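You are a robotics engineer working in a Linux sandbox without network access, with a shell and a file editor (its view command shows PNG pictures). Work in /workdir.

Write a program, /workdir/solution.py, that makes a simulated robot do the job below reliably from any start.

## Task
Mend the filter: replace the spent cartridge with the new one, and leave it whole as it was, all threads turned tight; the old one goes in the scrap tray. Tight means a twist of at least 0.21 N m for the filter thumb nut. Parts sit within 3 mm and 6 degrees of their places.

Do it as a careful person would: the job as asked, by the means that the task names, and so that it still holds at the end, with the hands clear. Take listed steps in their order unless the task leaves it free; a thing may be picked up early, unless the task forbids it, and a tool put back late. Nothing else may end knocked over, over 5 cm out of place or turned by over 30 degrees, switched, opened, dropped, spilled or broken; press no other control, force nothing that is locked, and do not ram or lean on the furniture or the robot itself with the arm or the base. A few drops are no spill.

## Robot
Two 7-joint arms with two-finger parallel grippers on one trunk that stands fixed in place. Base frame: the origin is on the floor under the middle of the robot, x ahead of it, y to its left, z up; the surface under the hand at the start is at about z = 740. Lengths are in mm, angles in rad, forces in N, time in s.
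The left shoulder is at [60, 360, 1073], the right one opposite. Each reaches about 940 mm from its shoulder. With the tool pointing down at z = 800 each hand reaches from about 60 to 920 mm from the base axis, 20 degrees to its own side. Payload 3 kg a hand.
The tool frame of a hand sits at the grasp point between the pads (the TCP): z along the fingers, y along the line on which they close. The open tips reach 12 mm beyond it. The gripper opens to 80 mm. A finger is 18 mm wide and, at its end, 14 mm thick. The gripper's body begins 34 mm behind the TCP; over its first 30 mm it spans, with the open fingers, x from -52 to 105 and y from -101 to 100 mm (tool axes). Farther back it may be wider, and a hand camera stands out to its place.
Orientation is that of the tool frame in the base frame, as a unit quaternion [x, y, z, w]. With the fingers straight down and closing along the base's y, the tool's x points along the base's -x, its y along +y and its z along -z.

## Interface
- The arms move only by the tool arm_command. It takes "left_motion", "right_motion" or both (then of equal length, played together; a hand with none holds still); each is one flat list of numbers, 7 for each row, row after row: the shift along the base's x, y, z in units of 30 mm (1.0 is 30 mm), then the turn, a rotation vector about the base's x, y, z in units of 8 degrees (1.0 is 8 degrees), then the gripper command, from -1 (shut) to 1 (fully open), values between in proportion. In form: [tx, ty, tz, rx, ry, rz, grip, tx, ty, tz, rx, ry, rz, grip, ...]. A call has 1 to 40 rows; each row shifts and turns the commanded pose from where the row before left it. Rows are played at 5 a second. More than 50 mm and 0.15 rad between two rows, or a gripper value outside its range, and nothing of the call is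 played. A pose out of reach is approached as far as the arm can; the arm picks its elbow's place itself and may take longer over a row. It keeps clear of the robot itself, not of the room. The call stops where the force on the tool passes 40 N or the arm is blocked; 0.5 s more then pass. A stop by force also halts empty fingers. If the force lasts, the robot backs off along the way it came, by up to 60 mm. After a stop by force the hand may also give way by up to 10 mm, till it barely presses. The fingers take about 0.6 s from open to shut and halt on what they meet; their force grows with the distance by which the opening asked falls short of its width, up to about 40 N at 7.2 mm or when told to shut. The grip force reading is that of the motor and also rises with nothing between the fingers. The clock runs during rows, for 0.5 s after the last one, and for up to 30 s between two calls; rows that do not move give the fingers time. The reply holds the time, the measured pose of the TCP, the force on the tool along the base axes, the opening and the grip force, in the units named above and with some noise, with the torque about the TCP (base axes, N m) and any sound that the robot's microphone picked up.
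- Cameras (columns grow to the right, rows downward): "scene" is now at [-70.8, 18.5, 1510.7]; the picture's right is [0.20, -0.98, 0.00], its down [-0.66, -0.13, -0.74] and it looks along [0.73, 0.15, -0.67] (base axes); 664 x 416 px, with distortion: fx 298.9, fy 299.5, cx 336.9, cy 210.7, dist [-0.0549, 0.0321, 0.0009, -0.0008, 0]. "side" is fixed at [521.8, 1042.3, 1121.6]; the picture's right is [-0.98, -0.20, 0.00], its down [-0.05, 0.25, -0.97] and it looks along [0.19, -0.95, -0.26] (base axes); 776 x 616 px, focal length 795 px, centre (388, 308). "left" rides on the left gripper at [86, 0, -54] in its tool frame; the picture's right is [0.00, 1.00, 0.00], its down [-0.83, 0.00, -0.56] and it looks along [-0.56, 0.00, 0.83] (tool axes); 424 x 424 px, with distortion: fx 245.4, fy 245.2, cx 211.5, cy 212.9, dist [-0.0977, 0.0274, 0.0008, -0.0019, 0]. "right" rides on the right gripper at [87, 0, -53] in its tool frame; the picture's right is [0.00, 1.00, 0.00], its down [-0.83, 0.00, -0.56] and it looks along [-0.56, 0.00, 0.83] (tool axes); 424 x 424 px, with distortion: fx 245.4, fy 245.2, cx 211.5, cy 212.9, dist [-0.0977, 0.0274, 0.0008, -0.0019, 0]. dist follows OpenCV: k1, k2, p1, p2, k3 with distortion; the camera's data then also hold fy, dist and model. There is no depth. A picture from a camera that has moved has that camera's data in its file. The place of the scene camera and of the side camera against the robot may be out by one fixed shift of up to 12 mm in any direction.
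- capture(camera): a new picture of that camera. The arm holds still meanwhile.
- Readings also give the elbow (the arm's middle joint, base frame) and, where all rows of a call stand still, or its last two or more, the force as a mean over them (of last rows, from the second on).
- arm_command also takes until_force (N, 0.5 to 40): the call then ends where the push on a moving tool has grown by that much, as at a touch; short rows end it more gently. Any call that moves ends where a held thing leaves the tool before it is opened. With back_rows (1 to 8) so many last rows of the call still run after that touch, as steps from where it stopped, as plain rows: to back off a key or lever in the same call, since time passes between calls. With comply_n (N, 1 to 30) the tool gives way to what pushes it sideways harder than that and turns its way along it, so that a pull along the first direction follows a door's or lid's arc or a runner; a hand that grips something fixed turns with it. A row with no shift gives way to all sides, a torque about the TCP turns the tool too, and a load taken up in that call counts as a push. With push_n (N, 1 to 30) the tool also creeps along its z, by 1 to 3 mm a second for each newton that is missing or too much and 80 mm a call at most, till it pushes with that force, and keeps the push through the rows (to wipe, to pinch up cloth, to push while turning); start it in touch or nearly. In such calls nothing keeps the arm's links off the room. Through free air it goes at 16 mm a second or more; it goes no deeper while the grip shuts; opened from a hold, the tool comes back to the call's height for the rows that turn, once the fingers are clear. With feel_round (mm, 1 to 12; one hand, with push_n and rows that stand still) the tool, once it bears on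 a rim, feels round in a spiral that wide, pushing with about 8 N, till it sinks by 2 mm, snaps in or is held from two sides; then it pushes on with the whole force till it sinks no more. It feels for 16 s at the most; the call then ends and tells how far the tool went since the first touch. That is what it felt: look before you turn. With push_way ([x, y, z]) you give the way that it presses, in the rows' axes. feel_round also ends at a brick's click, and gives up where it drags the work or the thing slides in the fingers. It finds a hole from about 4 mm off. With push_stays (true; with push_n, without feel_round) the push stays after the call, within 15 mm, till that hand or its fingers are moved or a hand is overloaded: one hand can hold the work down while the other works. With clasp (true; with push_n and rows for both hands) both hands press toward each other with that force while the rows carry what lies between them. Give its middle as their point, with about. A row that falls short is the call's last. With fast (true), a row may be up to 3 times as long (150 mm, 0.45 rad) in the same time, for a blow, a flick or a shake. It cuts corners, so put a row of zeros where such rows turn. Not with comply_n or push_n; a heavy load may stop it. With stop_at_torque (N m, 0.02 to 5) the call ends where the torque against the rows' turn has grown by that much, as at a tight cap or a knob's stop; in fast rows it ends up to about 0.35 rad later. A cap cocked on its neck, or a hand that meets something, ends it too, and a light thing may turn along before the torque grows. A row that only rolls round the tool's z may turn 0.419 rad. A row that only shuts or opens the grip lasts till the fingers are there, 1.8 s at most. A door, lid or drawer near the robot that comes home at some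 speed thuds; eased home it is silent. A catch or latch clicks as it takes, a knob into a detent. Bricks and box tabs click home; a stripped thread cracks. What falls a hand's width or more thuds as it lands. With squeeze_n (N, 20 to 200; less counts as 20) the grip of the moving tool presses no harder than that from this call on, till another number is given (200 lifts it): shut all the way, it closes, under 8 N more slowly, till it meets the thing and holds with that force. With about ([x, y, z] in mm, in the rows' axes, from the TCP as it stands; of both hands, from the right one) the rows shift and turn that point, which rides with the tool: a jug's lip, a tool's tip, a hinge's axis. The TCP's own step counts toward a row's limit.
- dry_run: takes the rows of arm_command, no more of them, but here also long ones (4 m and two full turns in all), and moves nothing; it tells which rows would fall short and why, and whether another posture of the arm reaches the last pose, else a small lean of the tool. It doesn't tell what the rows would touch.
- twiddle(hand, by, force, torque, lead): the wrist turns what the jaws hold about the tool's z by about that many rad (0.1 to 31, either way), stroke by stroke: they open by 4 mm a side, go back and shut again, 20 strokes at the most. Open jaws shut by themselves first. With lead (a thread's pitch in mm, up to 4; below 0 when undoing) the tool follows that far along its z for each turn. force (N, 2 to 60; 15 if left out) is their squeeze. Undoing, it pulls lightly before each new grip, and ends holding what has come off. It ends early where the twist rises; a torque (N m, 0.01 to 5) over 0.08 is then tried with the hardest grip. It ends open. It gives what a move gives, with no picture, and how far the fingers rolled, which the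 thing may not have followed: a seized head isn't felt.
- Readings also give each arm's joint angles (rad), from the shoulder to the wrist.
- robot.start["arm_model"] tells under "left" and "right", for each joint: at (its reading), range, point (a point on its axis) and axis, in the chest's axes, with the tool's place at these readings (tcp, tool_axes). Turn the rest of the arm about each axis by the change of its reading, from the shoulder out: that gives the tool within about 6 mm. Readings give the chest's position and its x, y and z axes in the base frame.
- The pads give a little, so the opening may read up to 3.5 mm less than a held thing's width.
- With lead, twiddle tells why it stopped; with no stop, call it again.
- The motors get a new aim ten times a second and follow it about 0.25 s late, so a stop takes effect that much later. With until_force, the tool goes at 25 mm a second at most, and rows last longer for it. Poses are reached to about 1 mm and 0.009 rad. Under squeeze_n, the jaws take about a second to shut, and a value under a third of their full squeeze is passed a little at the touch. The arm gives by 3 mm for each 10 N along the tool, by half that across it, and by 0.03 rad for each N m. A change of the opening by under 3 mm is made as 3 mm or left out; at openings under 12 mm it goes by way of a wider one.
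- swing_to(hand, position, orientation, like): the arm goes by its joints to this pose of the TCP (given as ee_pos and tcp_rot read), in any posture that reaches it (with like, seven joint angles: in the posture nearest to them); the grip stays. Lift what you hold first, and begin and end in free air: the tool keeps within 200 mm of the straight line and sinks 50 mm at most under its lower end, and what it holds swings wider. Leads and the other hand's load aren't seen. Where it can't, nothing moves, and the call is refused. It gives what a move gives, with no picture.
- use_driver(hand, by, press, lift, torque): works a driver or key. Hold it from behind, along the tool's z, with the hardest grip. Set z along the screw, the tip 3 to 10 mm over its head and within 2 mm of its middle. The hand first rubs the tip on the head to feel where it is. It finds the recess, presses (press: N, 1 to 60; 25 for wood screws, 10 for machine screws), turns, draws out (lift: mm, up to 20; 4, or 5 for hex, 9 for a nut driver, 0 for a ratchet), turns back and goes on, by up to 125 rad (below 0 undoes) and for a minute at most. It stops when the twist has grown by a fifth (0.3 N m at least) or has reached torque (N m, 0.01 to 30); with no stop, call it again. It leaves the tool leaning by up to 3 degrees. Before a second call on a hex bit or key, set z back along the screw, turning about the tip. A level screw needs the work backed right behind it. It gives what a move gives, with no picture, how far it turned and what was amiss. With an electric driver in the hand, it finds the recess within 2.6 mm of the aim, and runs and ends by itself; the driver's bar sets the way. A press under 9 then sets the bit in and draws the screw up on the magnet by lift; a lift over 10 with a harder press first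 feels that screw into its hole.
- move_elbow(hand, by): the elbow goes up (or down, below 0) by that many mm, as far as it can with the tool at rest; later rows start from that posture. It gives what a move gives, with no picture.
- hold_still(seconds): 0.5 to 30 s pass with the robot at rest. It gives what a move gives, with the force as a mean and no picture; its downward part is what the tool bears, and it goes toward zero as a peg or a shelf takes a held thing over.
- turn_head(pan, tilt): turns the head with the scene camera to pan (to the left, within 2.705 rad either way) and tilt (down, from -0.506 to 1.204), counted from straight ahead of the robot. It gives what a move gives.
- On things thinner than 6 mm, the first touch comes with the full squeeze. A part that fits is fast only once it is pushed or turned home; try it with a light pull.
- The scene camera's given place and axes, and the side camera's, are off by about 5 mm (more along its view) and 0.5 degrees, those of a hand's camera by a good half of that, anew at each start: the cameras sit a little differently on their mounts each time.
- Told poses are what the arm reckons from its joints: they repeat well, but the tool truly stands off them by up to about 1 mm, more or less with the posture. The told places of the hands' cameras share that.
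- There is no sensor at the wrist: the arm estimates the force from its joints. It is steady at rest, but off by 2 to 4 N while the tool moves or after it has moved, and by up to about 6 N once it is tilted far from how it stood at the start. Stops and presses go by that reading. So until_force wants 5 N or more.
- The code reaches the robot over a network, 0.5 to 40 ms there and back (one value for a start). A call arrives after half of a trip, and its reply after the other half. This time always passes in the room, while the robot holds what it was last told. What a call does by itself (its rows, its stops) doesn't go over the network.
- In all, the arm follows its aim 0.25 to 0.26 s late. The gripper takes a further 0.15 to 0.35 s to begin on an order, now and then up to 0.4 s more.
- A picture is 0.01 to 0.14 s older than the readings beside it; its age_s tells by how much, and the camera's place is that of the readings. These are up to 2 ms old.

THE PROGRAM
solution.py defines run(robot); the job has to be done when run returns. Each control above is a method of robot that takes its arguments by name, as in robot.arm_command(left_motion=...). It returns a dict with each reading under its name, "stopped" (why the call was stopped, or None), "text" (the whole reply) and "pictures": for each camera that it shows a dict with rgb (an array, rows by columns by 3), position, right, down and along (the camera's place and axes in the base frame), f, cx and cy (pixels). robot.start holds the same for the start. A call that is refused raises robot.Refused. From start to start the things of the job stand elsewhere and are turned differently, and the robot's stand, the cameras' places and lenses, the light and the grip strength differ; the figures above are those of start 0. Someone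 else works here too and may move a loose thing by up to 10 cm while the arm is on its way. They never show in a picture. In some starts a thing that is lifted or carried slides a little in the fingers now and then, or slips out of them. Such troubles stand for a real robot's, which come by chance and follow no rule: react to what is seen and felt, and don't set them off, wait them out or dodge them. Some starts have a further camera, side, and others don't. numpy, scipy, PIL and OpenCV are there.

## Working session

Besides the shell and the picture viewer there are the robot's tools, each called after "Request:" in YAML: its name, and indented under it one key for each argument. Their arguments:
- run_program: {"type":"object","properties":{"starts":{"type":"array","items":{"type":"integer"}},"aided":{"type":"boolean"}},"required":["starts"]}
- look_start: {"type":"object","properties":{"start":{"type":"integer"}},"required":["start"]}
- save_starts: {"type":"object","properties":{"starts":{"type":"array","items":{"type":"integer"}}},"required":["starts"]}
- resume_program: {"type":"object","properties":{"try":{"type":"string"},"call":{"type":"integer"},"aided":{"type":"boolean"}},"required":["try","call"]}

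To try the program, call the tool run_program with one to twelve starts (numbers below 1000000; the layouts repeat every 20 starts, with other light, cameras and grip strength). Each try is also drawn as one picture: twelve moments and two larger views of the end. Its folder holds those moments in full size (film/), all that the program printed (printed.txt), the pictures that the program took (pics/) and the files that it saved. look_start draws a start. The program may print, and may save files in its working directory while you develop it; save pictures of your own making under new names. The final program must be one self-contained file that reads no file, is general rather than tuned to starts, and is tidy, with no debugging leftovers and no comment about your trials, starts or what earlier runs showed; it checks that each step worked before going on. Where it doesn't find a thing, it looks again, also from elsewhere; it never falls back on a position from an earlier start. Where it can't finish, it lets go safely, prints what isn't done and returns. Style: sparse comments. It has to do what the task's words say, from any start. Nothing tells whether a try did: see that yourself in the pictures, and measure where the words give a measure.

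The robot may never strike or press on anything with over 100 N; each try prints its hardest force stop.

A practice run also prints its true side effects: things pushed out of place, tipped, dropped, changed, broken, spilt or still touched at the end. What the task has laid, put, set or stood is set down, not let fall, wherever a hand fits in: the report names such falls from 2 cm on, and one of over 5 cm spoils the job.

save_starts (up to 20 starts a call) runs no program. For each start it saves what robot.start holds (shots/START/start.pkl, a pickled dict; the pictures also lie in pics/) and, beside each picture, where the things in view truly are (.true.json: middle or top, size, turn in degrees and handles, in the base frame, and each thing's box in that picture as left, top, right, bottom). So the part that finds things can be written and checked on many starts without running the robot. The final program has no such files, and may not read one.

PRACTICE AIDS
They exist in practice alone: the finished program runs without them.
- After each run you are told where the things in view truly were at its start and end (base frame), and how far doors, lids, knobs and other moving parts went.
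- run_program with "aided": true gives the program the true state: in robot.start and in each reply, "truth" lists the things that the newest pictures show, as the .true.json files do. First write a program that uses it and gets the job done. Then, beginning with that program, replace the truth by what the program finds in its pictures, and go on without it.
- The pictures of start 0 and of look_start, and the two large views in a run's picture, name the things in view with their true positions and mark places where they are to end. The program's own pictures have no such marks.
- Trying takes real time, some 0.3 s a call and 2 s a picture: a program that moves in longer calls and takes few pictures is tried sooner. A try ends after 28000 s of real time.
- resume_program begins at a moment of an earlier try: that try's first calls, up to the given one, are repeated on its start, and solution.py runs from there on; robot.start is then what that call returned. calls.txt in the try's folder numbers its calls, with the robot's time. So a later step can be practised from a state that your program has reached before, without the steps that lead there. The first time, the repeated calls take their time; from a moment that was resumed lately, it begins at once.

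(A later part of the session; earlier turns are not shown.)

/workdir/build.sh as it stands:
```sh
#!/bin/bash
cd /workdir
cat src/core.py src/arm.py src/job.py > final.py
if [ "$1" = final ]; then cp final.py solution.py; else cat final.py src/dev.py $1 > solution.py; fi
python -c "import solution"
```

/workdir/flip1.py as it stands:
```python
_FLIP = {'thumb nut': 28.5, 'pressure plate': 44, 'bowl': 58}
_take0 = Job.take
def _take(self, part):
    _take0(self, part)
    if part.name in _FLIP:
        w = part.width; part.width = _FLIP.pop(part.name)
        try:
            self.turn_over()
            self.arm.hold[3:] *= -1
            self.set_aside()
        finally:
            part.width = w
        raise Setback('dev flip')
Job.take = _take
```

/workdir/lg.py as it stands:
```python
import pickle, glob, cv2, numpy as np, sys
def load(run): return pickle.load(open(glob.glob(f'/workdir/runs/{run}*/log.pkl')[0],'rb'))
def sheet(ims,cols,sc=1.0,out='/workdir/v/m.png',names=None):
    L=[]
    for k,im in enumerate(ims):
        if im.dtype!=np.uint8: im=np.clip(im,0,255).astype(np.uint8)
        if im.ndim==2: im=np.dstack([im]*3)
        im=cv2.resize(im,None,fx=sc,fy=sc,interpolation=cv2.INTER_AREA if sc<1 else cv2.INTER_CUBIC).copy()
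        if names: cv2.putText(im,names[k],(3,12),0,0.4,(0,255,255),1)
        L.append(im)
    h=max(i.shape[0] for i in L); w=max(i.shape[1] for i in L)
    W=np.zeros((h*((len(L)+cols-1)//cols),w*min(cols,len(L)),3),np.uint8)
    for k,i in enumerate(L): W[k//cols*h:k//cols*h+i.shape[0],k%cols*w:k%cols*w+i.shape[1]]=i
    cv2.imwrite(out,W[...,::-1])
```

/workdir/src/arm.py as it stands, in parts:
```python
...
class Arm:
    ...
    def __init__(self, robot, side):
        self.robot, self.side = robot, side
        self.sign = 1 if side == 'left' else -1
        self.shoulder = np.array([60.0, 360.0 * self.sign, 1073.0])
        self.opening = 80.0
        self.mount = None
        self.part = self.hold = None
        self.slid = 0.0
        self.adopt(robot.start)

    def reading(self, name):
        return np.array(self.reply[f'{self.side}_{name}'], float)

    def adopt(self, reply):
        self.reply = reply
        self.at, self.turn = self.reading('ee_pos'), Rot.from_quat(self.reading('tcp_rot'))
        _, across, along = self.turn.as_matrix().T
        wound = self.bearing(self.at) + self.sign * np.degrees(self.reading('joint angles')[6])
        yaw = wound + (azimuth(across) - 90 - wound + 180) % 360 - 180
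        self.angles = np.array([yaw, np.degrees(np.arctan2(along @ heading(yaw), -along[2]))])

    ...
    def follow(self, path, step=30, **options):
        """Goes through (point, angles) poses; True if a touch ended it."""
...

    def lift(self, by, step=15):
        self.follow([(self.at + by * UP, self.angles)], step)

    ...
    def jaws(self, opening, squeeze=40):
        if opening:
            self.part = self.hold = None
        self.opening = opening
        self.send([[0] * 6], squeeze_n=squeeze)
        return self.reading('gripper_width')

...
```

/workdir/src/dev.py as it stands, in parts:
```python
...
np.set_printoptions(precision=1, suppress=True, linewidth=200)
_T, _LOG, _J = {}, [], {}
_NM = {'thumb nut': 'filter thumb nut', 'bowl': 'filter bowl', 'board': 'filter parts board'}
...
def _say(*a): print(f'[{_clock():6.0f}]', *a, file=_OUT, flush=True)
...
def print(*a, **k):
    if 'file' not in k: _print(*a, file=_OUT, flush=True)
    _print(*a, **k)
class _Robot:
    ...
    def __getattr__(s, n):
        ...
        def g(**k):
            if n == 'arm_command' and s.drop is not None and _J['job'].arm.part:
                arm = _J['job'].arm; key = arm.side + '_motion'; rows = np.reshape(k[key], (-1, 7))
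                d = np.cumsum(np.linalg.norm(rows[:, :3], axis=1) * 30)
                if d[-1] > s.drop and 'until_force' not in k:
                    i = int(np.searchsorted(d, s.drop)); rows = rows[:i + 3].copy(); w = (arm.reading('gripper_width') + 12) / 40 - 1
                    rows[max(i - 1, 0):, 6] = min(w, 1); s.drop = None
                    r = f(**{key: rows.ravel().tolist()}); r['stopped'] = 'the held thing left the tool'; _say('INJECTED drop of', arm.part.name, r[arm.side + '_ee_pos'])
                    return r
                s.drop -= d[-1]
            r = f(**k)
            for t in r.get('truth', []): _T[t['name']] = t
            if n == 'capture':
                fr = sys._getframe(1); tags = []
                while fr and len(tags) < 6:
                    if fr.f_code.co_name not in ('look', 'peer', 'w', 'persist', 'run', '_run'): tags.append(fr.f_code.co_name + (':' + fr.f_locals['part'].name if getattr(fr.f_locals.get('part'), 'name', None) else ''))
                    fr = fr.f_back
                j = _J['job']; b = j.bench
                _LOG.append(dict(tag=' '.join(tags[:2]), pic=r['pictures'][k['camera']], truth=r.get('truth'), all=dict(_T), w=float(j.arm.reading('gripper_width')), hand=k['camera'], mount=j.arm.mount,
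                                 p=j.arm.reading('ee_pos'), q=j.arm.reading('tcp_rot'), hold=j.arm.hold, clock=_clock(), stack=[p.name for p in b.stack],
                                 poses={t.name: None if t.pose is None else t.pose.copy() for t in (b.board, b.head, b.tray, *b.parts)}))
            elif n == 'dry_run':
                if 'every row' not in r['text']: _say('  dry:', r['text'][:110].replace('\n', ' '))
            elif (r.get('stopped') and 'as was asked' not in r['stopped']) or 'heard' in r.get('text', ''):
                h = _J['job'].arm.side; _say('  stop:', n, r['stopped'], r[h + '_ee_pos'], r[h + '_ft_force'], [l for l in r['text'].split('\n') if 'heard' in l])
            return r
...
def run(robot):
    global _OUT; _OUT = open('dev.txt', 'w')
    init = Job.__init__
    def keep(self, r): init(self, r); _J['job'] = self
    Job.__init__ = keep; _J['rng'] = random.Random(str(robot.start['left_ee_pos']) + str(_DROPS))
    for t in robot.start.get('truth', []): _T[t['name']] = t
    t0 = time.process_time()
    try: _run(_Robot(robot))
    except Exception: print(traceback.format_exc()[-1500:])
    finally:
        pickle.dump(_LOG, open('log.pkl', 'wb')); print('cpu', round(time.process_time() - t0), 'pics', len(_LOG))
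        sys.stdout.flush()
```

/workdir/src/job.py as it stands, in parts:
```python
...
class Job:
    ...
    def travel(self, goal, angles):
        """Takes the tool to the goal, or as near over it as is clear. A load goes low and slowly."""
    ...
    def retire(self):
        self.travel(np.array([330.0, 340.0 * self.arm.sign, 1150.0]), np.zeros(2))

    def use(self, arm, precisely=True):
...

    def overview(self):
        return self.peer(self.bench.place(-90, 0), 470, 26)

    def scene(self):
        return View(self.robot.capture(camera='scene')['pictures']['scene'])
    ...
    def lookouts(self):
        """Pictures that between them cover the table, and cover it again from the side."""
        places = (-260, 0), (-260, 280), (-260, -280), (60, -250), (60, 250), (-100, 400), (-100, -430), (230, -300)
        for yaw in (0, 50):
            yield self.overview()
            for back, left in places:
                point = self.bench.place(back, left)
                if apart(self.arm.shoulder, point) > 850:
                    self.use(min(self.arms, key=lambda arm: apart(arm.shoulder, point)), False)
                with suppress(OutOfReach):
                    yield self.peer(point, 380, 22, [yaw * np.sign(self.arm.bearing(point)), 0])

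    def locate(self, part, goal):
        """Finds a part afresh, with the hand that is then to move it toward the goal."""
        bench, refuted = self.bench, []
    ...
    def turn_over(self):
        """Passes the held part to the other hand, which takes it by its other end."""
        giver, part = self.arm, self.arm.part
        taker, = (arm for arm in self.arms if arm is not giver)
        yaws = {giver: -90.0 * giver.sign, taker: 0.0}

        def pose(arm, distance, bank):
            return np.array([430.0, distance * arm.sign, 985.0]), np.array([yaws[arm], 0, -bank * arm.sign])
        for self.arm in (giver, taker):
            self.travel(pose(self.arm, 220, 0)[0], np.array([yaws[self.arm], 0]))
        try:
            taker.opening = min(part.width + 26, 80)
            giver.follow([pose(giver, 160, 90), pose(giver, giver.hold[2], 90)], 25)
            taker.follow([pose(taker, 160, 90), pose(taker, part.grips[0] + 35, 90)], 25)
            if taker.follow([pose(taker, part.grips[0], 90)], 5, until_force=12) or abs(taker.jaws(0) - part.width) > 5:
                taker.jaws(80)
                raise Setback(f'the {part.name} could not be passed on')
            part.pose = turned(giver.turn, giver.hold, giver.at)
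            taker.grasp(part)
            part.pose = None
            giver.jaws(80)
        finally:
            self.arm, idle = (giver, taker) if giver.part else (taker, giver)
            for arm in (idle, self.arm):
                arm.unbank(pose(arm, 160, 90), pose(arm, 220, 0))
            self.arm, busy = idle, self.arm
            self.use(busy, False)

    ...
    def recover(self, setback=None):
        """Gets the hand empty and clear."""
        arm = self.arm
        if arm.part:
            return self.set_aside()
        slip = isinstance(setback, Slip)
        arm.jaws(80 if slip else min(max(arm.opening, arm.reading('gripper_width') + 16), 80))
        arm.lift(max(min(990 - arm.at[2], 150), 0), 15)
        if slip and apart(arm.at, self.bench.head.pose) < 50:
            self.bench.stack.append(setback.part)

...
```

```bash
cd /workdir && cut -c1-190 runs/018_start17/dev.txt | grep -v height_on | sed -n '8,62p'; echo ======; cut -c1-230 runs/018_start18/dev.txt | grep -v height_on | sed -n '3,90p'
```

```text
[   298] calibrate right [-2.3  1.7  0.8] [0.14, -0.12, -0.06] filter head [722.  123.6 749. ] lean 90 az 88 err [  0.   -0.4 -79. ] true tilt 0
[   303] weigh   0.71 lean 180
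[   303] examine #20 True thumb nut [405.1   4.5 747.6] lean 180 az 0 err [-0.9 -0.5 -0.4] true tilt 180
[   303] choose_grasp   right [405.1   4.5 754.1] [0. 0.] open 55
[   342] turn_over left [ 0.2  0.   6.7 -0.   0.  -1. ]
[   342] placing   [420.5 274.2 754.8] [0.  0.2]
[   368] lower   above 8.8 z 755.6 F [0.5 0.9 1.6]
[   390] lower   above 9.0 z 901.0 F [-1.5 -0.1  2.4]
[   392] examine_rod #25 True bowl [723.  123.9 839.5] lean 0 az 0 err [-0.   0.9 -0.5] true tilt 0 head [723.  123.9]
[   392] choose_grasp   left [723.  123.9 876. ] [0. 0.] open 80
[   430] turn_over right [-0.  -0.  36.3 -0.   0.   1. ]
[   430] placing   [503.6 134.9 824.8] [ 0.  -0.1]
[   440] lower   above 9.1 z 825.9 F [-1.4  1.1  0.3]
Setback: dev flip
[   454] weigh   0.51 lean 180
[   454] examine #29 True bowl [502.4 134.2 788.5] lean 180 az 0 err [-0.6 -0.8 -0.5] true tilt 180
[   454] choose_grasp   right [502.4 134.2 825. ] [0. 0.] open 80
[   492] turn_over left [ 0.1  0.  36.7  0.   0.  -1. ]
[   492] placing   [503.7 134.9 825.2] [ 0.  -0.2]
[   500] lower   above 8.9 z 826.1 F [-0.3  1.1  1.1]
[   512] examine_rod #34 True pressure plate [722.7 123.8 874. ] lean 0 az 0 err [ 0.7 -0.2  0. ] true tilt 0 head [722.7 123.8]
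[   512] choose_grasp   left [722.7 123.8 886. ] [0. 0.] open 50
[   549] turn_over right [ 0.2 -0.  11.8  0.   0.   1. ]
[   549] placing   [407.1   4.5 759.9] [0.  0.2]
[   557] lower   above 7.9 z 759.8 F [-0.8  1.3  1.3]
Setback: dev flip
[   572] weigh   0.77 lean 180
[   572] examine #38 True pressure plate [404.4   3.3 748. ] lean 180 az 0 err [-1.6 -1.7  0. ] true tilt 180
[   572] choose_grasp   right [404.4   3.3 760. ] [0. 0.] open 70
Setback: the pressure plate has moved
[   592] weigh   0.82 lean 180
[   592] examine #43 True pressure plate [481.2 -50.7 748. ] lean 180 az 0 err [-0.8 -0.7  0. ] true tilt 180
[   592] choose_grasp   right none
[   596] weigh   0.83 lean 0
[   596] examine #45 True new cartridge [555.2 -38.1 786.5] lean 0 az 0 err [-1.8 -1.1  0.5] true tilt 0
[   596] choose_grasp   right [555.2 -38.1 810. ] [15. 45.] open 68
[   596] choose_grasp   right [555.2 -38.1 810. ] [15. 45.] open 68
[   603] placing   [410.8  79.5 801.2] [30.  44.9]
[   612] lower   above 8.5 z 801.7 F [-0.2  0.7  2.6]
Setback: there was no room to take the pressure plate
Setback: the right arm fell short
Setback: the right arm fell short
Setback: the right arm fell short
Setback: the right arm fell short
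Setback: the right arm fell short
Setback: the right arm fell short
Setback: the right arm fell short
Setback: the right arm fell short
Setback: the right arm fell short
Stopped, because the right arm fell short. Not done: take off the pressure plate; put the spent cartridge in the scrap tray; fit the new cartridge; fit the pressure plate; fit the bowl; scre
While clearing the hand: the right arm fell short
While clearing the hand: the right arm fell short
cpu 25 pics 47
======
[   188]   stop: twiddle it has come off its thread and is still held [653.5, 5.2, 916.1] [0.5, 0.3, -1.4] []
[   268] turn_over left [ 0.6 -0.   5.9  0.   0.   1. ]
[   268] placing   [420.9  90.7 754. ] [0.  0.1]
[   280] lower   above 8.7 z 754.7 F [-0.2  0.9  0.3]
Setback: dev flip
[   304] calibrate left [ 2.9  1.7 -1.2] [-0.06, -0.0, 0.17] filter head [653.2   3.7 749. ] lean 90 az 92 err [  0.2  -0.3 -79. ] true tilt 0
[   310] weigh   0.70 lean 180
[   310] examine #20 True thumb nut [419.4  90.1 747.6] lean 180 az 0 err [ 0.4 -0.9 -0.4] true tilt 180
[   310] choose_grasp   left [419.4  90.1 754.1] [0. 0.] open 55
[   346] turn_over right [ 0.5 -0.   6.8 -0.   0.  -1. ]
[   346] placing   [420.8  90.7 754.9] [0.  0.1]
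[   356] lower   above 9.7 z 756.6 F [-0.1  0.3  1.3]
[   378] lower   above 8.9 z 900.9 F [ 1.   0.2 -0.6]
[   380] examine_rod #25 True bowl [653.2   4.9 839.5] lean 0 az 0 err [-0.8  0.9 -0.5] true tilt 0 head [653.2   4.9]
[   380] choose_grasp   right [653.2   4.9 876. ] [0. 0.] open 80
[   395]   stop: arm_command stopped in row 7 (right hand): the arm was blocked (forearm on something outside); the commanded pose is now the measured one [430.0, 218.7, 986.0] [-0.2, 0.1, -0.6] []
[   403]   stop: arm_command stopped in row 2 (right hand): the arm was blocked (forearm on something outside); the commanded pose is now the measured one [428.9, -192.0, 982.9] [0.8, 2.2, -0.6] []
Setback: stopped in row 2 (right hand): the arm was blocked (forearm on something outside); the commanded pose is now the measured one
[   405] placing   [466.5 -70.6 824.9] [ 0.  -0.1]
[   414] lower   above 8.0 z 824.9 F [0.6 0.8 1.1]
[   427] weigh   0.56 lean 0
[   427] examine #29 True bowl [467.6 -70.8 788.5] lean 0 az 0 err [-0.4  1.2 -0.5] true tilt 0
[   437] examine_rod #32 True pressure plate [653.2   5.2 874. ] lean 0 az 0 err [0.2 1.2 0. ] true tilt 0 head [653.2   5.2]
[   437] choose_grasp   right [653.2   5.2 886. ] [0. 0.] open 50
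[   472] turn_over left [ 0.1  0.  11.6  0.   0.   1. ]
[   472] placing   [410.  195.2 759.6] [0. 0.]
[   500] lower   above 9.8 z 761.4 F [-1.7  1.1 -0.1]
Setback: dev flip
[   518] weigh   0.80 lean 180
[   518] examine #36 True pressure plate [409.5 194.  748. ] lean 180 az 0 err [-0.5  0.   0. ] true tilt 180
[   518] choose_grasp   left [409.5 194.  760. ] [0. 0.] open 70
[   554] turn_over right [-0.5  0.  12.   0.   0.  -1. ]
[   554] placing   [407.9 210.1 760.1] [ 0.  -0.1]
[   565] lower   above 8.5 z 760.6 F [0.6 0.1 1. ]
[   578] examine_rod #41 True spent cartridge [653.3   5.  828.5] lean 0 az 0 err [0.3 1.  0.5] true tilt 0 head [653.3   5. ]
[   578] choose_grasp   right [653.3   5.  856.4] [15. 45.] open 68
[   585] placing   [575.4 171.4 818.3] [30. 45.]
[   590] placing   [581.6 179.  818.3] [30. 45.]
[   599] lower   above 8.0 z 818.3 F [0.4 1.2 1.7]
[   612] weigh   0.86 lean 0
[   612] examine #47 True spent cartridge [582.4 179.5 790.5] lean 0 az 0 err [-0.6  1.5  0.5] true tilt 0
[   623] weigh   0.73 lean 0
[   623] examine #50 True new cartridge [ 598.2 -250.4  786.5] lean 0 az 0 err [-0.8  0.6  0.5] true tilt 0
[   623] choose_grasp   right [ 598.2 -250.4  810. ] [ 0. 45.] open 68
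[   636] check_hold   [19.5 -0.  19.7] 45.0 true [17.  -0.1 16.8]
[   638] check_hold   [19.5 -0.  19.7] 45.0 true [17.3 -0.9 17.5]
[   653] lower   above 12.6 z 852.8 F [-0.6  1.9  0.1]
[   664] examine_rod #58 True new cartridge [652.9   4.6 828.5] lean 0 az 0 err [-1.1 -0.4  0.5] true tilt 0 head [652.9   4.6]
[   675] weigh   0.73 lean 0
[   675] examine #61 True pressure plate [407.1 210.5 748. ] lean 0 az 0 err [-0.9  0.5  0. ] true tilt 0
[   675] choose_grasp   right [407.1 210.5 760. ] [0. 0.] open 50
[   686] check_hold   [ 0.  -0.  12.2] 0.0 true [-0.2 -0.9 12.3]
[   699] lower   above 11.9 z 886.1 F [1.  0.2 1.7]
[   710] examine_rod #68 True pressure plate [652.9   4.6 874. ] lean 0 az 0 err [-1.1  0.6  0. ] true tilt 0 head [652.9   4.6]
[   720] weigh   0.57 lean 0
[   720] examine #71 True bowl [467.4 -71.6 788.5] lean 0 az 0 err [-0.6  0.4 -0.5] true tilt 0
[   720] choose_grasp   right [467.4 -71.6 825. ] [0. 0.] open 80
Setback: the bowl has moved
[   738] weigh   0.58 lean 0
[   738] examine #76 True bowl [467.6 -71.  788.5] lean 0 az 0 err [-0.4  1.  -0.5] true tilt 0
[   738] choose_grasp   right [467.6 -71.  825. ] [0. 0.] open 80
[   748] check_hold   [ 0.2 -0.  36.3] -0.0 true [-0.5  0.1 36.1]
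[   764] lower   above 11.8 z 875.6 F [-0.7  0.5 -0.3]
[   785] lower   above 8.8 z 900.8 F [ 0.8 -0.2  0.3]
[   788] examine_rod #81 True bowl [652.8   4.7 839.5] lean 0 az 0 err [-1.2 -0.3 -0.5] true tilt 0 head [652.8   4.7]
[   797] weigh   0.72 lean 0
[   797] examine #84 True thumb nut [418.7  90.7 748. ] lean 0 az 0 err [-0.3  0.7  0. ] true tilt 0
[   797] choose_grasp   right [418.7  90.7 754.5] [0. 0.] open 54
[   808] check_hold   [ 0.3 -0.   6.8] 0.1 true [-0.2 -0.5  7.4]
[   815] lower   above 12.2 z 911.0 F [0.4 1.1 0.7]
[   825] examine_rod #91 True thumb nut [652.7   4.6 904. ] lean 0 az 0 err [-0.3  0.6  0. ] true tilt 0 head [652.7   4.6]
[   959]   stop: twiddle the twist at the wrist rose to the torque asked for [653.0, 4.1, 901.1] [-0.1, 0.0, -0.1] []
[  1009] examine_rod #94 True thumb nut [653.1   4.7 896. ] lean 0 az 0 err [0.1 0.7 0. ] true tilt 0 head [653.1   4.7]
[  1026] pull_tight True [0.02, 0.04, -0.15, -0.01, -0.14, -0.01, -0.08, -0.07, 0.15, 0.2, 0.43, 0.43, 0.42, 0.31]
[  1037] weigh   0.85 lean 0
[  1037] examine #97 True spent cartridge [582.4 179.2 790.5] lean 0 az 0 err [-0.6  1.2  0.5] true tilt 0
The filter has its new cartridge and is tight; the spent one is in the scrap tray.
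cpu 50 pics 97
```

View /workdir/runs/018_start17/film.png

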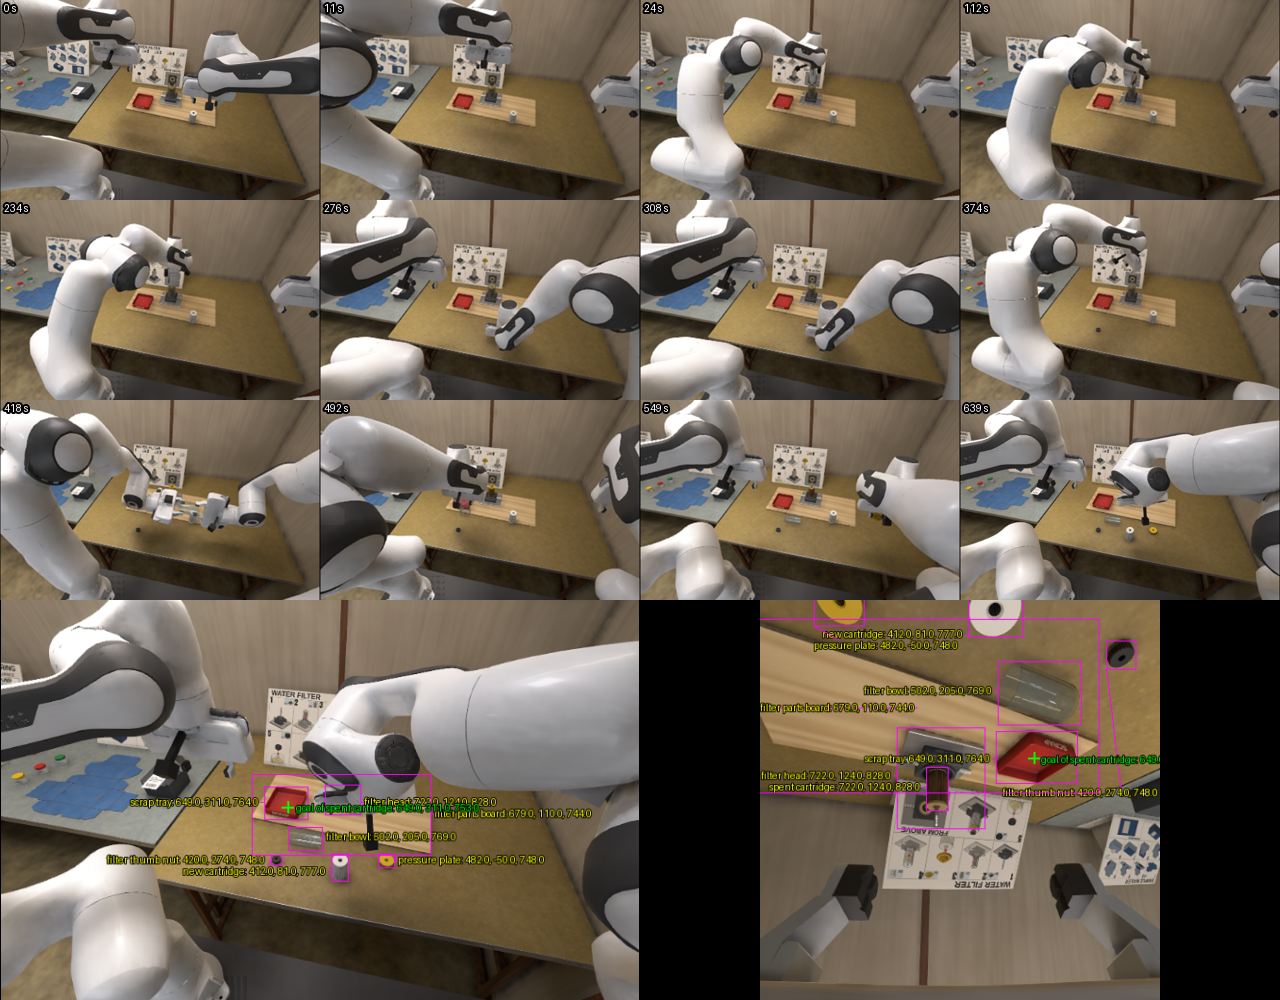

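```bash
cd /workdir && ls runs/018_start17 runs/018_start17/film; head -3 runs/018_start17/calls.txt | cut -c1-300; awk 'NR>=196 && NR<=268' runs/018_start17/calls.txt | cut -c1-110 | awk 'NR%2==0' | head -40; python - <<'E'
import pickle
s=pickle.load(open('/workdir/shots/17/start.pkl','rb'))
for side in ('left','right'):
    m=s['arm_model'][side]
    print(side, type(m), m.keys() if isinstance(m,dict) else '')
    print(m)
    break
E
```

```text
runs/018_start17:
calls.txt
dev.txt
film
film.png
log.pkl
pics
printed.txt
solution.py

runs/018_start17/film:
00_0s.png
01_11s.png
02_24s.png
03_112s.png
04_234s.png
05_276s.png
06_308s.png
07_374s.png
08_418s.png
09_492s.png
10_549s.png
11_639s.png
1 2.2 s arm_command
2 5.7 s arm_command
3 5.7 s capture
197 559.5 s arm_command
199 563.1 s arm_command
201 565.0 s capture
203 570.6 s capture
205 572.0 s capture
207 573.7 s arm_command
209 578.3 s arm_command
211 579.4 s arm_command
213 582.8 s arm_command
215 584.7 s capture
217 590.2 s capture
219 591.6 s capture
221 594.7 s arm_command
223 596.3 s arm_command
225 596.7 s dry_run
227 598.7 s arm_command
229 601.3 s arm_command
231 602.9 s arm_command
233 603.9 s arm_command
235 610.0 s arm_command
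237 612.4 s arm_command
239 615.0 s arm_command
241 618.4 s arm_command
243 620.6 s arm_command
245 622.0 s arm_command
247 623.4 s arm_command
249 624.9 s arm_command
251 626.3 s arm_command
253 627.7 s arm_command
255 629.1 s arm_command
257 630.6 s arm_command
259 632.0 s arm_command
261 633.5 s arm_command
263 634.9 s arm_command
265 636.3 s arm_command
267 638.0 s arm_command
left <class 'dict'> dict_keys(['at', 'range', 'point', 'axis', 'slides', 'tcp', 'tool_axes'])
{'at': [0.03142, -0.45728, 0.02251, 2.36318, 0.0103, 1.23482, 0.04817], 'range': [[-2.86234, 2.86234], [-1.72788, 1.72788], [-2.86234, 2.86234], [0.10472, 3.03687], [-2.86234, 2.86234], [-0.57596, 3.12414], [-3.64774, 2.07694]], 'point': [[60.0, 360.0, 0.0], [60.0, 360.0, 0.0], [-79.4, 364.4, 283.5], [-5.5, 360.2, 320.0], [383.8, 340.6, 271.5], [383.8, 340.6, 271.5], [471.7, 336.4, 164.6]], 'axis': [[0.0, 0.0, -1.0], [0.0314, 0.9995, 0.0], [0.4412, -0.0139, -0.8973], [0.0515, 0.9986, 0.0099], [-0.9432, 0.0454, 0.329], [0.0481, 0.9988, 0.0001], [-0.0007, -0.0001, 1.0]], 'slides': [False, False, False, False, False, False, False], 'tcp': [471.8, 336.4, 64.6], 'tool_axes': [[-1.0, 0.0, -0.0007], [0.0, 1.0, 0.0001], [0.0007, 0.0001, -1.0]]}
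```

```bash
cd /workdir && python -c "
from lg import *
L=load('018_start17')
for i in range(27,37): print(i,L[i]['tag'],L[i]['hand'],round(L[i]['clock']),L[i]['p'],L[i]['all']['filter bowl']['centre'],L[i]['all']['filter bowl']['tilt'],any(t['name']=='filter bowl' for t in L[i]['truth']))
F=[cv2.imread('runs/018_start17/film/'+n)[...,::-1] for n in ('08_418s.png','09_492s.png','10_549s.png','11_639s.png')]
sheet(F,2,1.0)
"
```

```text
27 examine:bowl locate:bowl right 452 [ 522.2  134.6 1033.6] [503.0, 135.0, 789.0] 180 True
28 examine:bowl locate:bowl right 454 [457.  136.  933.3] [503.0, 135.0, 789.0] 180 True
29 confirm:bowl take:bowl right 456 [502.  135.2 891.8] [503.0, 135.0, 789.0] 180 True
30 confirm:bowl take:bowl right 460 [502.7 134.6 824.7] [503.0, 135.0, 789.0] 180 True
31 examine_rod:pressure plate locate:pressure plate left 506 [ 712.1  139.7 1018.2] [502.0, 205.0, 769.0] 90 True
32 examine_rod:pressure plate locate:pressure plate left 510 [712.7 107.1 994. ] [502.0, 205.0, 769.0] 90 True
33 examine_rod:pressure plate locate:pressure plate left 512 [720.3 123.2 951.1] [502.0, 205.0, 769.0] 90 True
34 confirm:pressure plate take:pressure plate left 513 [722.8 124.  931.1] [502.0, 205.0, 769.0] 90 True
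35 overview lookouts right 565 [ 472.   115.6 1108.3] [502.0, 205.0, 769.0] 90 True
36 examine:pressure plate locate:pressure plate right 571 [443.3   3.1 958.2] [502.0, 205.0, 769.0] 90 True
```

View /workdir/v/m.png

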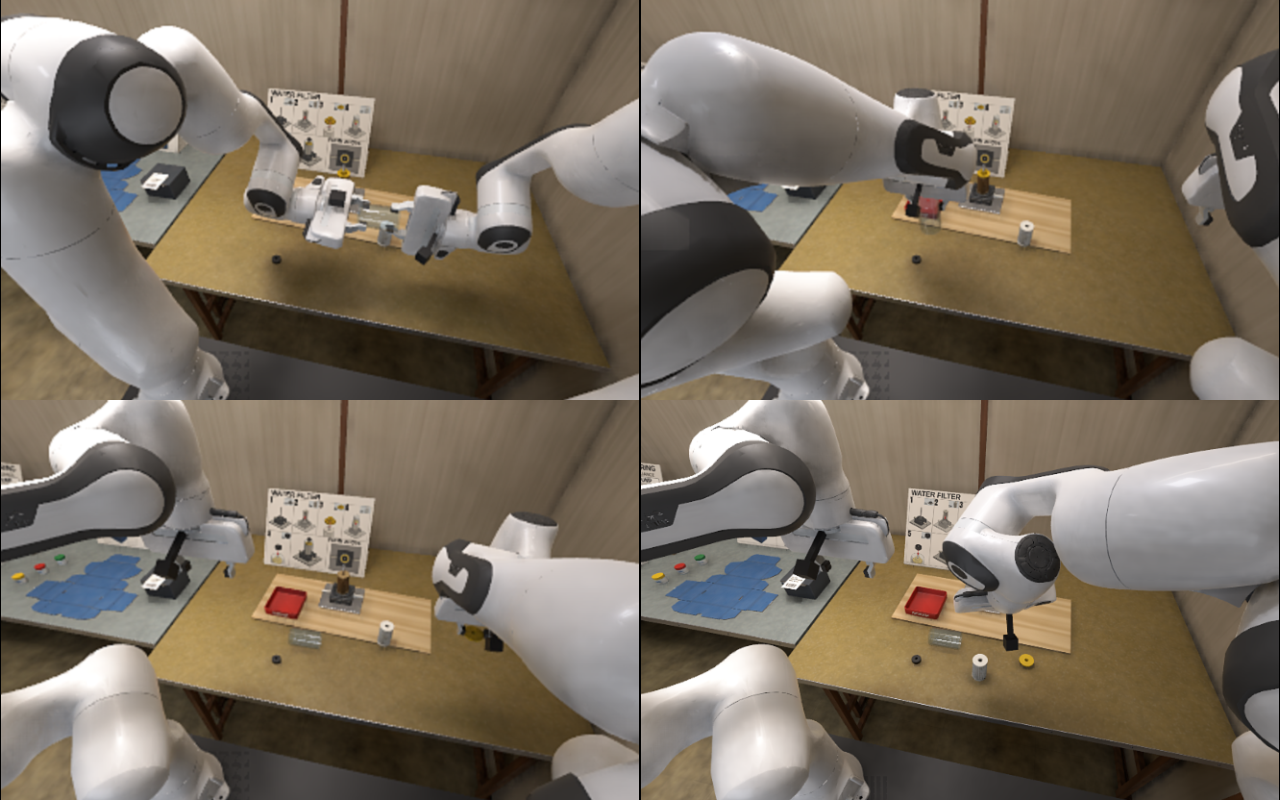

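```bash
cd /workdir && awk '$2>484 && $2<508' runs/018_start17/calls.txt | tr '\n' ';'; cat > solution.py <<'E'
import numpy as np
def run(robot):
    r = robot.start
    for k in ('left_ee_pos','left_tcp_rot','left_joint angles','left_elbow','left_gripper_width','right_ee_pos','right_joint angles','right_elbow'): print(k, r[k])
    p = robot.capture(camera='left')
    print([ (t['name'],t['centre'],t['tilt']) for t in p['truth'] if 'bowl' in t['name']])
    p = robot.capture(camera='scene')
    print([ (t['name'],t['centre'],t['tilt']) for t in p['truth'] if 'bowl' in t['name']])
E
```

```text
158 485.2 s arm_command;159 489.2 s arm_command;160 492.4 s arm_command;161 492.4 s dry_run;162 494.1 s arm_command;163 497.8 s arm_command;164 498.5 s arm_command;165 500.1 s arm_command;166 501.2 s arm_command;167 502.5 s arm_command;168 503.2 s arm_command;169 505.9 s arm_command;170 505.9 s capture;
```

Request:
resume_program:
  try: "018_start17"
  call: 166
  aided: true

```text
start 17: the program ran to its end; ended at 501 s after 2 calls; force stops 0; side effects: wf bowl is still touched; picture: runs/019_start17/film.png
truly, at the start (base frame, mm): filter head middle [722.0, 124.0, 828.0], turned -92.0 degrees; new cartridge middle [557.0, -37.0, 786.0], turned 43.0 degrees; pressure plate middle [722.0, 124.0, 874.0], turned -92.0 degrees; filter bowl middle [722.0, 124.0, 840.0], turned -92.0 degrees; filter thumb nut middle [722.0, 124.0, 896.0], turned -92.0 degrees; spent cartridge middle [722.0, 124.0, 828.0], turned -92.0 degrees; scrap top [649.0, 311.0, 753.0], turned -93.0 degrees; scrap tray middle [649.0, 311.0, 764.0], turned -93.0 degrees
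truly, at the end (base frame, mm): filter head middle [722.0, 124.0, 828.0], turned -92.0 degrees; new cartridge middle [557.0, -37.0, 786.0], turned 43.0 degrees; pressure plate middle [722.0, 124.0, 874.0], turned -92.0 degrees; filter bowl middle [503.0, 144.0, 789.0], turned 89.0 degrees; filter thumb nut middle [420.0, 274.0, 748.0], turned 135.0 degrees; spent cartridge middle [722.0, 124.0, 828.0], turned -92.0 degrees; scrap top [649.0, 311.0, 753.0], turned -93.0 degrees; filter parts board middle [679.0, 110.0, 744.0], turned -93.0 degrees; scrap tray middle [649.0, 311.0, 764.0], turned -93.0 degrees
left_ee_pos [503.5, 134.2, 826.2]
left_tcp_rot [-0.001, 1.0, 0.0, 0.0]
left_joint angles [-0.34, 0.442, 0.744, 2.368, -0.621, 0.522, 0.909]
left_elbow [258.1, 370.9, 1333.0]
left_gripper_width 79.5
right_ee_pos [330.2, -339.5, 1150.0]
right_joint angles [-0.679, -1.117, 0.494, 2.621, 0.445, 1.581, -0.443]
right_elbow [-112.1, -170.8, 1277.1]
[('filter bowl', [503.0, 144.0, 789.0], 1)]
[('filter bowl', [503.0, 144.0, 789.0], 1)]
```

```bash
cd /workdir && ls runs/019_start17/pics | head; python -c "
from lg import *
F=[cv2.imread(n)[...,::-1] for n in sorted(glob.glob('runs/019_start17/pics/*left.png'))]
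sheet(F[-1:],2,2.0)
"
```

```text
190_left.json
190_left.png
191_scene.json
191_scene.png
```

View /workdir/v/m.png

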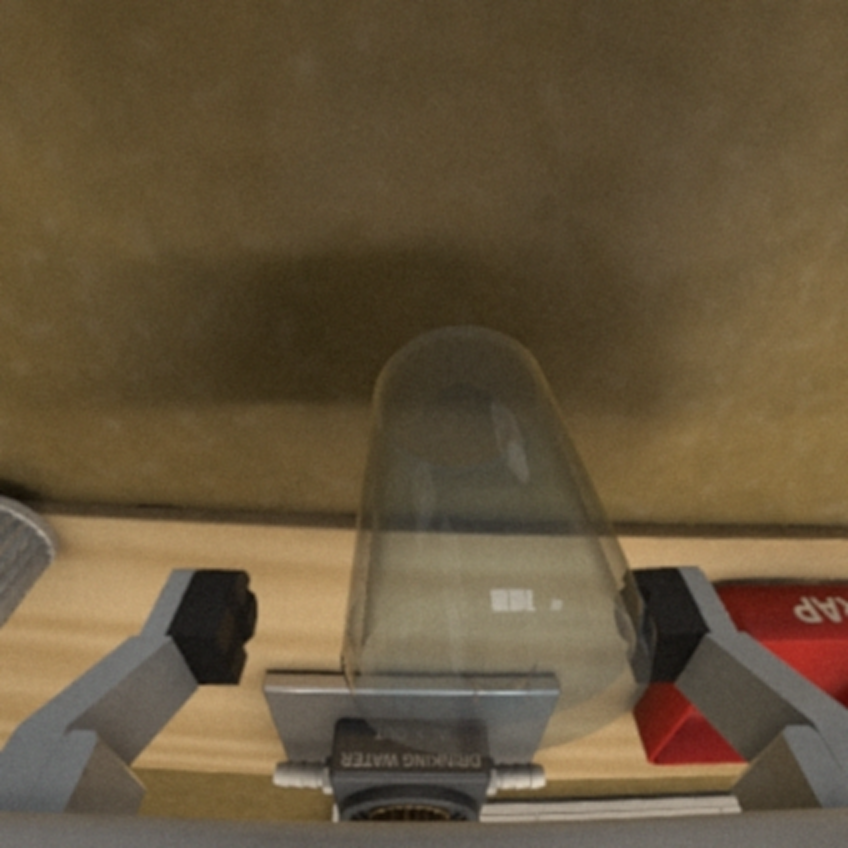

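```bash
cd /workdir && cat > solution.py <<'E'
import numpy as np
def run(robot):
    r = robot.start
    def show(r):
        for k in ('right_ee_pos','right_tcp_rot','right_joint angles','right_elbow','left_ee_pos','left_joint angles'): print(k, r[k])
        print(r.get('stopped'), r['text'][:300].replace('\n',' | '))
    show(r)
    print(robot.dry_run(right_motion=[0,0,1,0,0,0,1])['text'][:600])
    r = robot.arm_command(right_motion=[0,0,1,0,0,0,1]*2); show(r)
    r = robot.swing_to(hand='right', position=[330,-340,1150], orientation=[0,1,0,0], like=[0,-0.6,0,2.4,0,1.3,0]); show(r)
E
```

```text
(no output)
```

Request:
resume_program:
  try: "018_start17"
  call: 243
  aided: true

```text
start 17: the program ran to its end; ended at 626 s after 3 calls; force stops 0; side effects: none; picture: runs/020_start17/film.png
truly, at the start (base frame, mm): filter head middle [722.0, 124.0, 828.0], turned -92.0 degrees; new cartridge middle [557.0, -37.0, 786.0], turned 43.0 degrees; pressure plate middle [722.0, 124.0, 874.0], turned -92.0 degrees; filter bowl middle [722.0, 124.0, 840.0], turned -92.0 degrees; filter thumb nut middle [722.0, 124.0, 896.0], turned -92.0 degrees; spent cartridge middle [722.0, 124.0, 828.0], turned -92.0 degrees; scrap top [649.0, 311.0, 753.0], turned -93.0 degrees; scrap tray middle [649.0, 311.0, 764.0], turned -93.0 degrees
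truly, at the end (base frame, mm): filter head middle [722.0, 124.0, 828.0], turned -92.0 degrees; new cartridge middle [412.0, 81.0, 777.0], turned 58.0 degrees; pressure plate middle [482.0, -50.0, 748.0], turned -178.0 degrees; filter bowl middle [502.0, 205.0, 769.0], turned 0.0 degrees; filter thumb nut middle [420.0, 274.0, 748.0], turned 135.0 degrees; spent cartridge middle [722.0, 124.0, 828.0], turned -92.0 degrees; scrap top [649.0, 311.0, 753.0], turned -93.0 degrees
right_ee_pos [425.1, 88.7, 1017.5]
right_tcp_rot [-0.192, 0.936, 0.06, 0.289]
right_joint angles [-1.688, -0.37, 2.674, 1.768, 2.8, -0.576, -2.246]
right_elbow [118.2, -182.9, 1341.0]
left_ee_pos [330.3, 339.6, 1150.3]
left_joint angles [-2.299, 1.122, 2.639, 2.616, -0.449, 1.588, 0.595]
None clock: 620.6 | left_ee_pos: [330.3, 339.6, 1150.3] | left_tcp_rot: [0.002, 1.0, -0.001, 0.001] | left_ft_force: [-1.3, 0.5, 1.1] | left_mean force: [-1.32, 0.62, 1.06] | left_torque: [-0.1, -0.16, 0.1] | left_gripper_width: 80.0 | left_gripper_force: 0.0 | left_joint angles: [-2.299, 1.122, 2.639, 2.616, -0.449, 1.
right hand would fall short: row 1 (row 1: joint 5, 6 at its end (1 is at the shoulder); short by 21.0 mm and 0.017 rad; another posture of the arm reaches the last pose)
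right_ee_pos [424.5, 87.3, 1026.3]
right_tcp_rot [-0.19, 0.935, 0.065, 0.294]
right_joint angles [-1.623, -0.361, 2.594, 1.772, 2.845, -0.572, -2.286]
right_elbow [112.3, -185.0, 1343.9]
left_ee_pos [330.0, 339.3, 1150.4]
left_joint angles [-2.299, 1.122, 2.639, 2.616, -0.449, 1.588, 0.595]
None clock: 621.3 | left_ee_pos: [330.0, 339.3, 1150.4] | left_tcp_rot: [0.002, 1.0, -0.001, 0.001] | left_ft_force: [-1.3, 1.3, 1.5] | left_torque: [-0.23, -0.18, 0.04] | left_gripper_width: 80.0 | left_gripper_force: 0.1 | left_joint angles: [-2.299, 1.122, 2.639, 2.616, -0.449, 1.588, 0.595] | left_elbow: [-79.1, 575
right_ee_pos [330.1, -340.1, 1149.9]
right_tcp_rot [-0.003, 1.0, 0.002, 0.001]
right_joint angles [0.077, -0.949, -0.003, 2.649, 0.0, 1.44, 0.068]
right_elbow [-148.0, -376.1, 1323.9]
left_ee_pos [330.3, 339.5, 1150.3]
left_joint angles [-2.299, 1.122, 2.639, 2.616, -0.449, 1.588, 0.595]
None clock: 626.2 | left_ee_pos: [330.3, 339.5, 1150.3] | left_tcp_rot: [0.002, 1.0, -0.001, 0.001] | left_ft_force: [-1.3, 0.3, 2.6] | left_torque: [-0.01, -0.06, -0.12] | left_gripper_width: 80.0 | left_gripper_force: 0.1 | left_joint angles: [-2.299, 1.122, 2.639, 2.616, -0.449, 1.588, 0.595] | left_elbow: [-78.9, 57
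```

```bash
cd /workdir && python - <<'E'
s=open('src/arm.py').read()
s=s.replace('''        self.opening = 80.0
        self.mount = None''','''        self.home = np.array([330.0, 340.0 * self.sign, 1150.0])
        self.opening = 80.0
        self.mount = None''')
s=s.replace('''    def lift(self, by, step=15):''','''    def twisted(self):
        """Whether the upper arm or the forearm has rolled far from its usual posture."""
        return np.max(np.abs(self.reading('joint angles')[[2, 4]])) > 1.5

    def swing_home(self):
        with suppress(self.robot.Refused):
            self.adopt(self.robot.swing_to(hand=self.side, position=self.home.tolist(), orientation=[0, 1, 0, 0],
                                           like=[0, -0.9, 0, 2.6, 0, 1.4, 0]))

    def lift(self, by, step=15):''')
open('src/arm.py','w').write(s)
s=open('src/job.py').read()
s=s.replace('''        self.travel(np.array([330.0, 340.0 * self.arm.sign, 1150.0]), np.zeros(2))
''','''        """Takes the empty hand out of the way, and the arm back to its usual posture."""
        try:
            self.travel(self.arm.home, np.zeros(2))
            if not self.arm.twisted():
                return
        except OutOfReach:
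            pass
        self.arm.swing_home()
''')
s=s.replace('''    def overview(self):
''','''    def overview(self):
        if self.arm.twisted():
            self.retire()
''')
s=s.replace("np.array([430.0, distance * arm.sign, 985.0])","np.array([430.0, 100 + distance * arm.sign, 985.0])")
s=s.replace('''            if taker.follow([pose(taker, part.grips[0], 90)], 5, until_force=12) or abs(taker.jaws(0) - part.width) > 5:
''','''            touched = taker.follow([pose(taker, part.grips[0], 90)], 5, until_force=12)
            if touched or abs(taker.jaws(0, 20) - part.width) > 5:
''')
s=s.replace('''            giver.jaws(80)
        finally:''','''            giver.jaws(80)
            taker.jaws(0)
        finally:''')
s=s.replace('''        arm.lift(max(min(990 - arm.at[2], 150), 0), 15)
''','''        with suppress(OutOfReach):
            arm.lift(max(min(990 - arm.at[2], 150), 0), 15)
        if isinstance(setback, OutOfReach):
            self.retire()
''')
open('src/job.py','w').write(s)
s=open('src/dev.py').read()
s=s.replace("            for t in r.get('truth', []): _T[t['name']] = t\n            if n == 'capture':","""            for t in r.get('truth', []): _T[t['name']] = t
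            if n not in ('capture', 'dry_run'): _MOV.append((r['clock'], sys._getframe(1).f_code.co_name, {h: (r[h + '_ee_pos'], r[h + '_joint angles'], r[h + '_elbow'], r[h + '_ft_force'], r[h + '_gripper_width']) for h in ('left', 'right')}))
            if n == 'swing_to': _say('SWING', k['hand'], _MOV[-2][2][k['hand']][:2])
            if n == 'capture':""")
s=s.replace("_T, _LOG, _J = {}, [], {}","_T, _LOG, _J, _MOV = {}, [], {}, []")
s=s.replace("pickle.dump(_LOG, open('log.pkl', 'wb'));","pickle.dump(_LOG, open('log.pkl', 'wb')); pickle.dump(_MOV, open('mov.pkl', 'wb'));")
open('src/dev.py','w').write(s)
E
./build.sh flip1.py
```

```text
(no output)
```

Request:
run_program:
  starts: [17,18]
  aided: true

```text
start 17: the program ran to its end; ended at 478 s after 156 calls; force stops 0; side effects: wf bowl is still touched; picture: runs/021_start17/film.png
truly, at the start (base frame, mm): filter head middle [722.0, 124.0, 828.0], turned -92.0 degrees; new cartridge middle [557.0, -37.0, 786.0], turned 43.0 degrees; pressure plate middle [722.0, 124.0, 874.0], turned -92.0 degrees; filter bowl middle [722.0, 124.0, 840.0], turned -92.0 degrees; filter thumb nut middle [722.0, 124.0, 896.0], turned -92.0 degrees; spent cartridge middle [722.0, 124.0, 828.0], turned -92.0 degrees; scrap top [649.0, 311.0, 753.0], turned -93.0 degrees; scrap tray middle [649.0, 311.0, 764.0], turned -93.0 degrees
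truly, at the end (base frame, mm): filter head middle [722.0, 124.0, 828.0], turned -92.0 degrees; new cartridge middle [557.0, -37.0, 786.0], turned 43.0 degrees; pressure plate middle [722.0, 124.0, 874.0], turned -92.0 degrees; filter bowl middle [429.0, -96.0, 950.0], turned -88.0 degrees; filter thumb nut middle [420.0, 274.0, 748.0], turned 135.0 degrees; spent cartridge middle [722.0, 124.0, 828.0], turned -92.0 degrees; scrap top [649.0, 311.0, 753.0], turned -93.0 degrees; scrap tray middle [649.0, 311.0, 764.0], turned -93.0 degrees; filter parts board middle [679.0, 110.0, 744.0], turned -93.0 degrees
Setback: dev flip
Setback: dev flip
Setback: stopped in row 2 (right hand): the arm was blocked (forearm on something outside); the commanded pose is now the measured one
Stopped, because there is no place for the bowl. Not done: take off the bowl; take off the pressure plate; put the spent cartridge in the scrap tray; fit the new cartridge; fit the pressure plate; fit the bowl; screw the thumb nut tight; see that the spent cartridge is still in the tray
While clearing the hand: there is no place for the bowl
While clearing the hand: there is no place for the bowl
cpu 14 pics 31

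start 18: the program ran to its end; ended at 1036 s after 444 calls; force stops 0; side effects: none; picture: runs/021_start18/film.png
truly, at the start (base frame, mm): filter head middle [653.0, 4.0, 828.0], turned -88.0 degrees; new cartridge middle [599.0, -251.0, 786.0], turned 34.0 degrees; pressure plate middle [653.0, 4.0, 874.0], turned -88.0 degrees; filter bowl middle [653.0, 4.0, 840.0], turned -88.0 degrees; filter thumb nut middle [653.0, 4.0, 896.0], turned -88.0 degrees; spent cartridge middle [653.0, 4.0, 828.0], turned -88.0 degrees; scrap top [581.0, 176.0, 753.0], turned -84.0 degrees; filter parts board middle [642.0, -18.0, 744.0], turned -84.0 degrees; scrap tray middle [581.0, 176.0, 764.0], turned -84.0 degrees
truly, at the end (base frame, mm): filter head middle [653.0, 4.0, 828.0], turned -88.0 degrees; new cartridge middle [654.0, 5.0, 828.0], turned 48.0 degrees; pressure plate middle [654.0, 5.0, 874.0], turned -88.0 degrees; filter bowl middle [654.0, 5.0, 840.0], turned -88.0 degrees; filter thumb nut middle [653.0, 4.0, 896.0], turned -3.0 degrees; spent cartridge middle [579.0, 176.0, 790.0], turned -73.0 degrees; scrap top [581.0, 176.0, 753.0], turned -84.0 degrees; scrap tray middle [581.0, 176.0, 764.0], turned -84.0 degrees; label middle [558.0, 685.0, 815.0], turned -90.0 degrees
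Setback: dev flip
Setback: stopped in row 2 (right hand): the arm was blocked; the commanded pose is now the measured one
Setback: stopped in row 2 (right hand): the arm was blocked; the commanded pose is now the measured one
Setback: the spent cartridge slipped out
Setback: the bowl has moved
The filter has its new cartridge and is tight; the spent one is in the scrap tray.
cpu 52 pics 105
```

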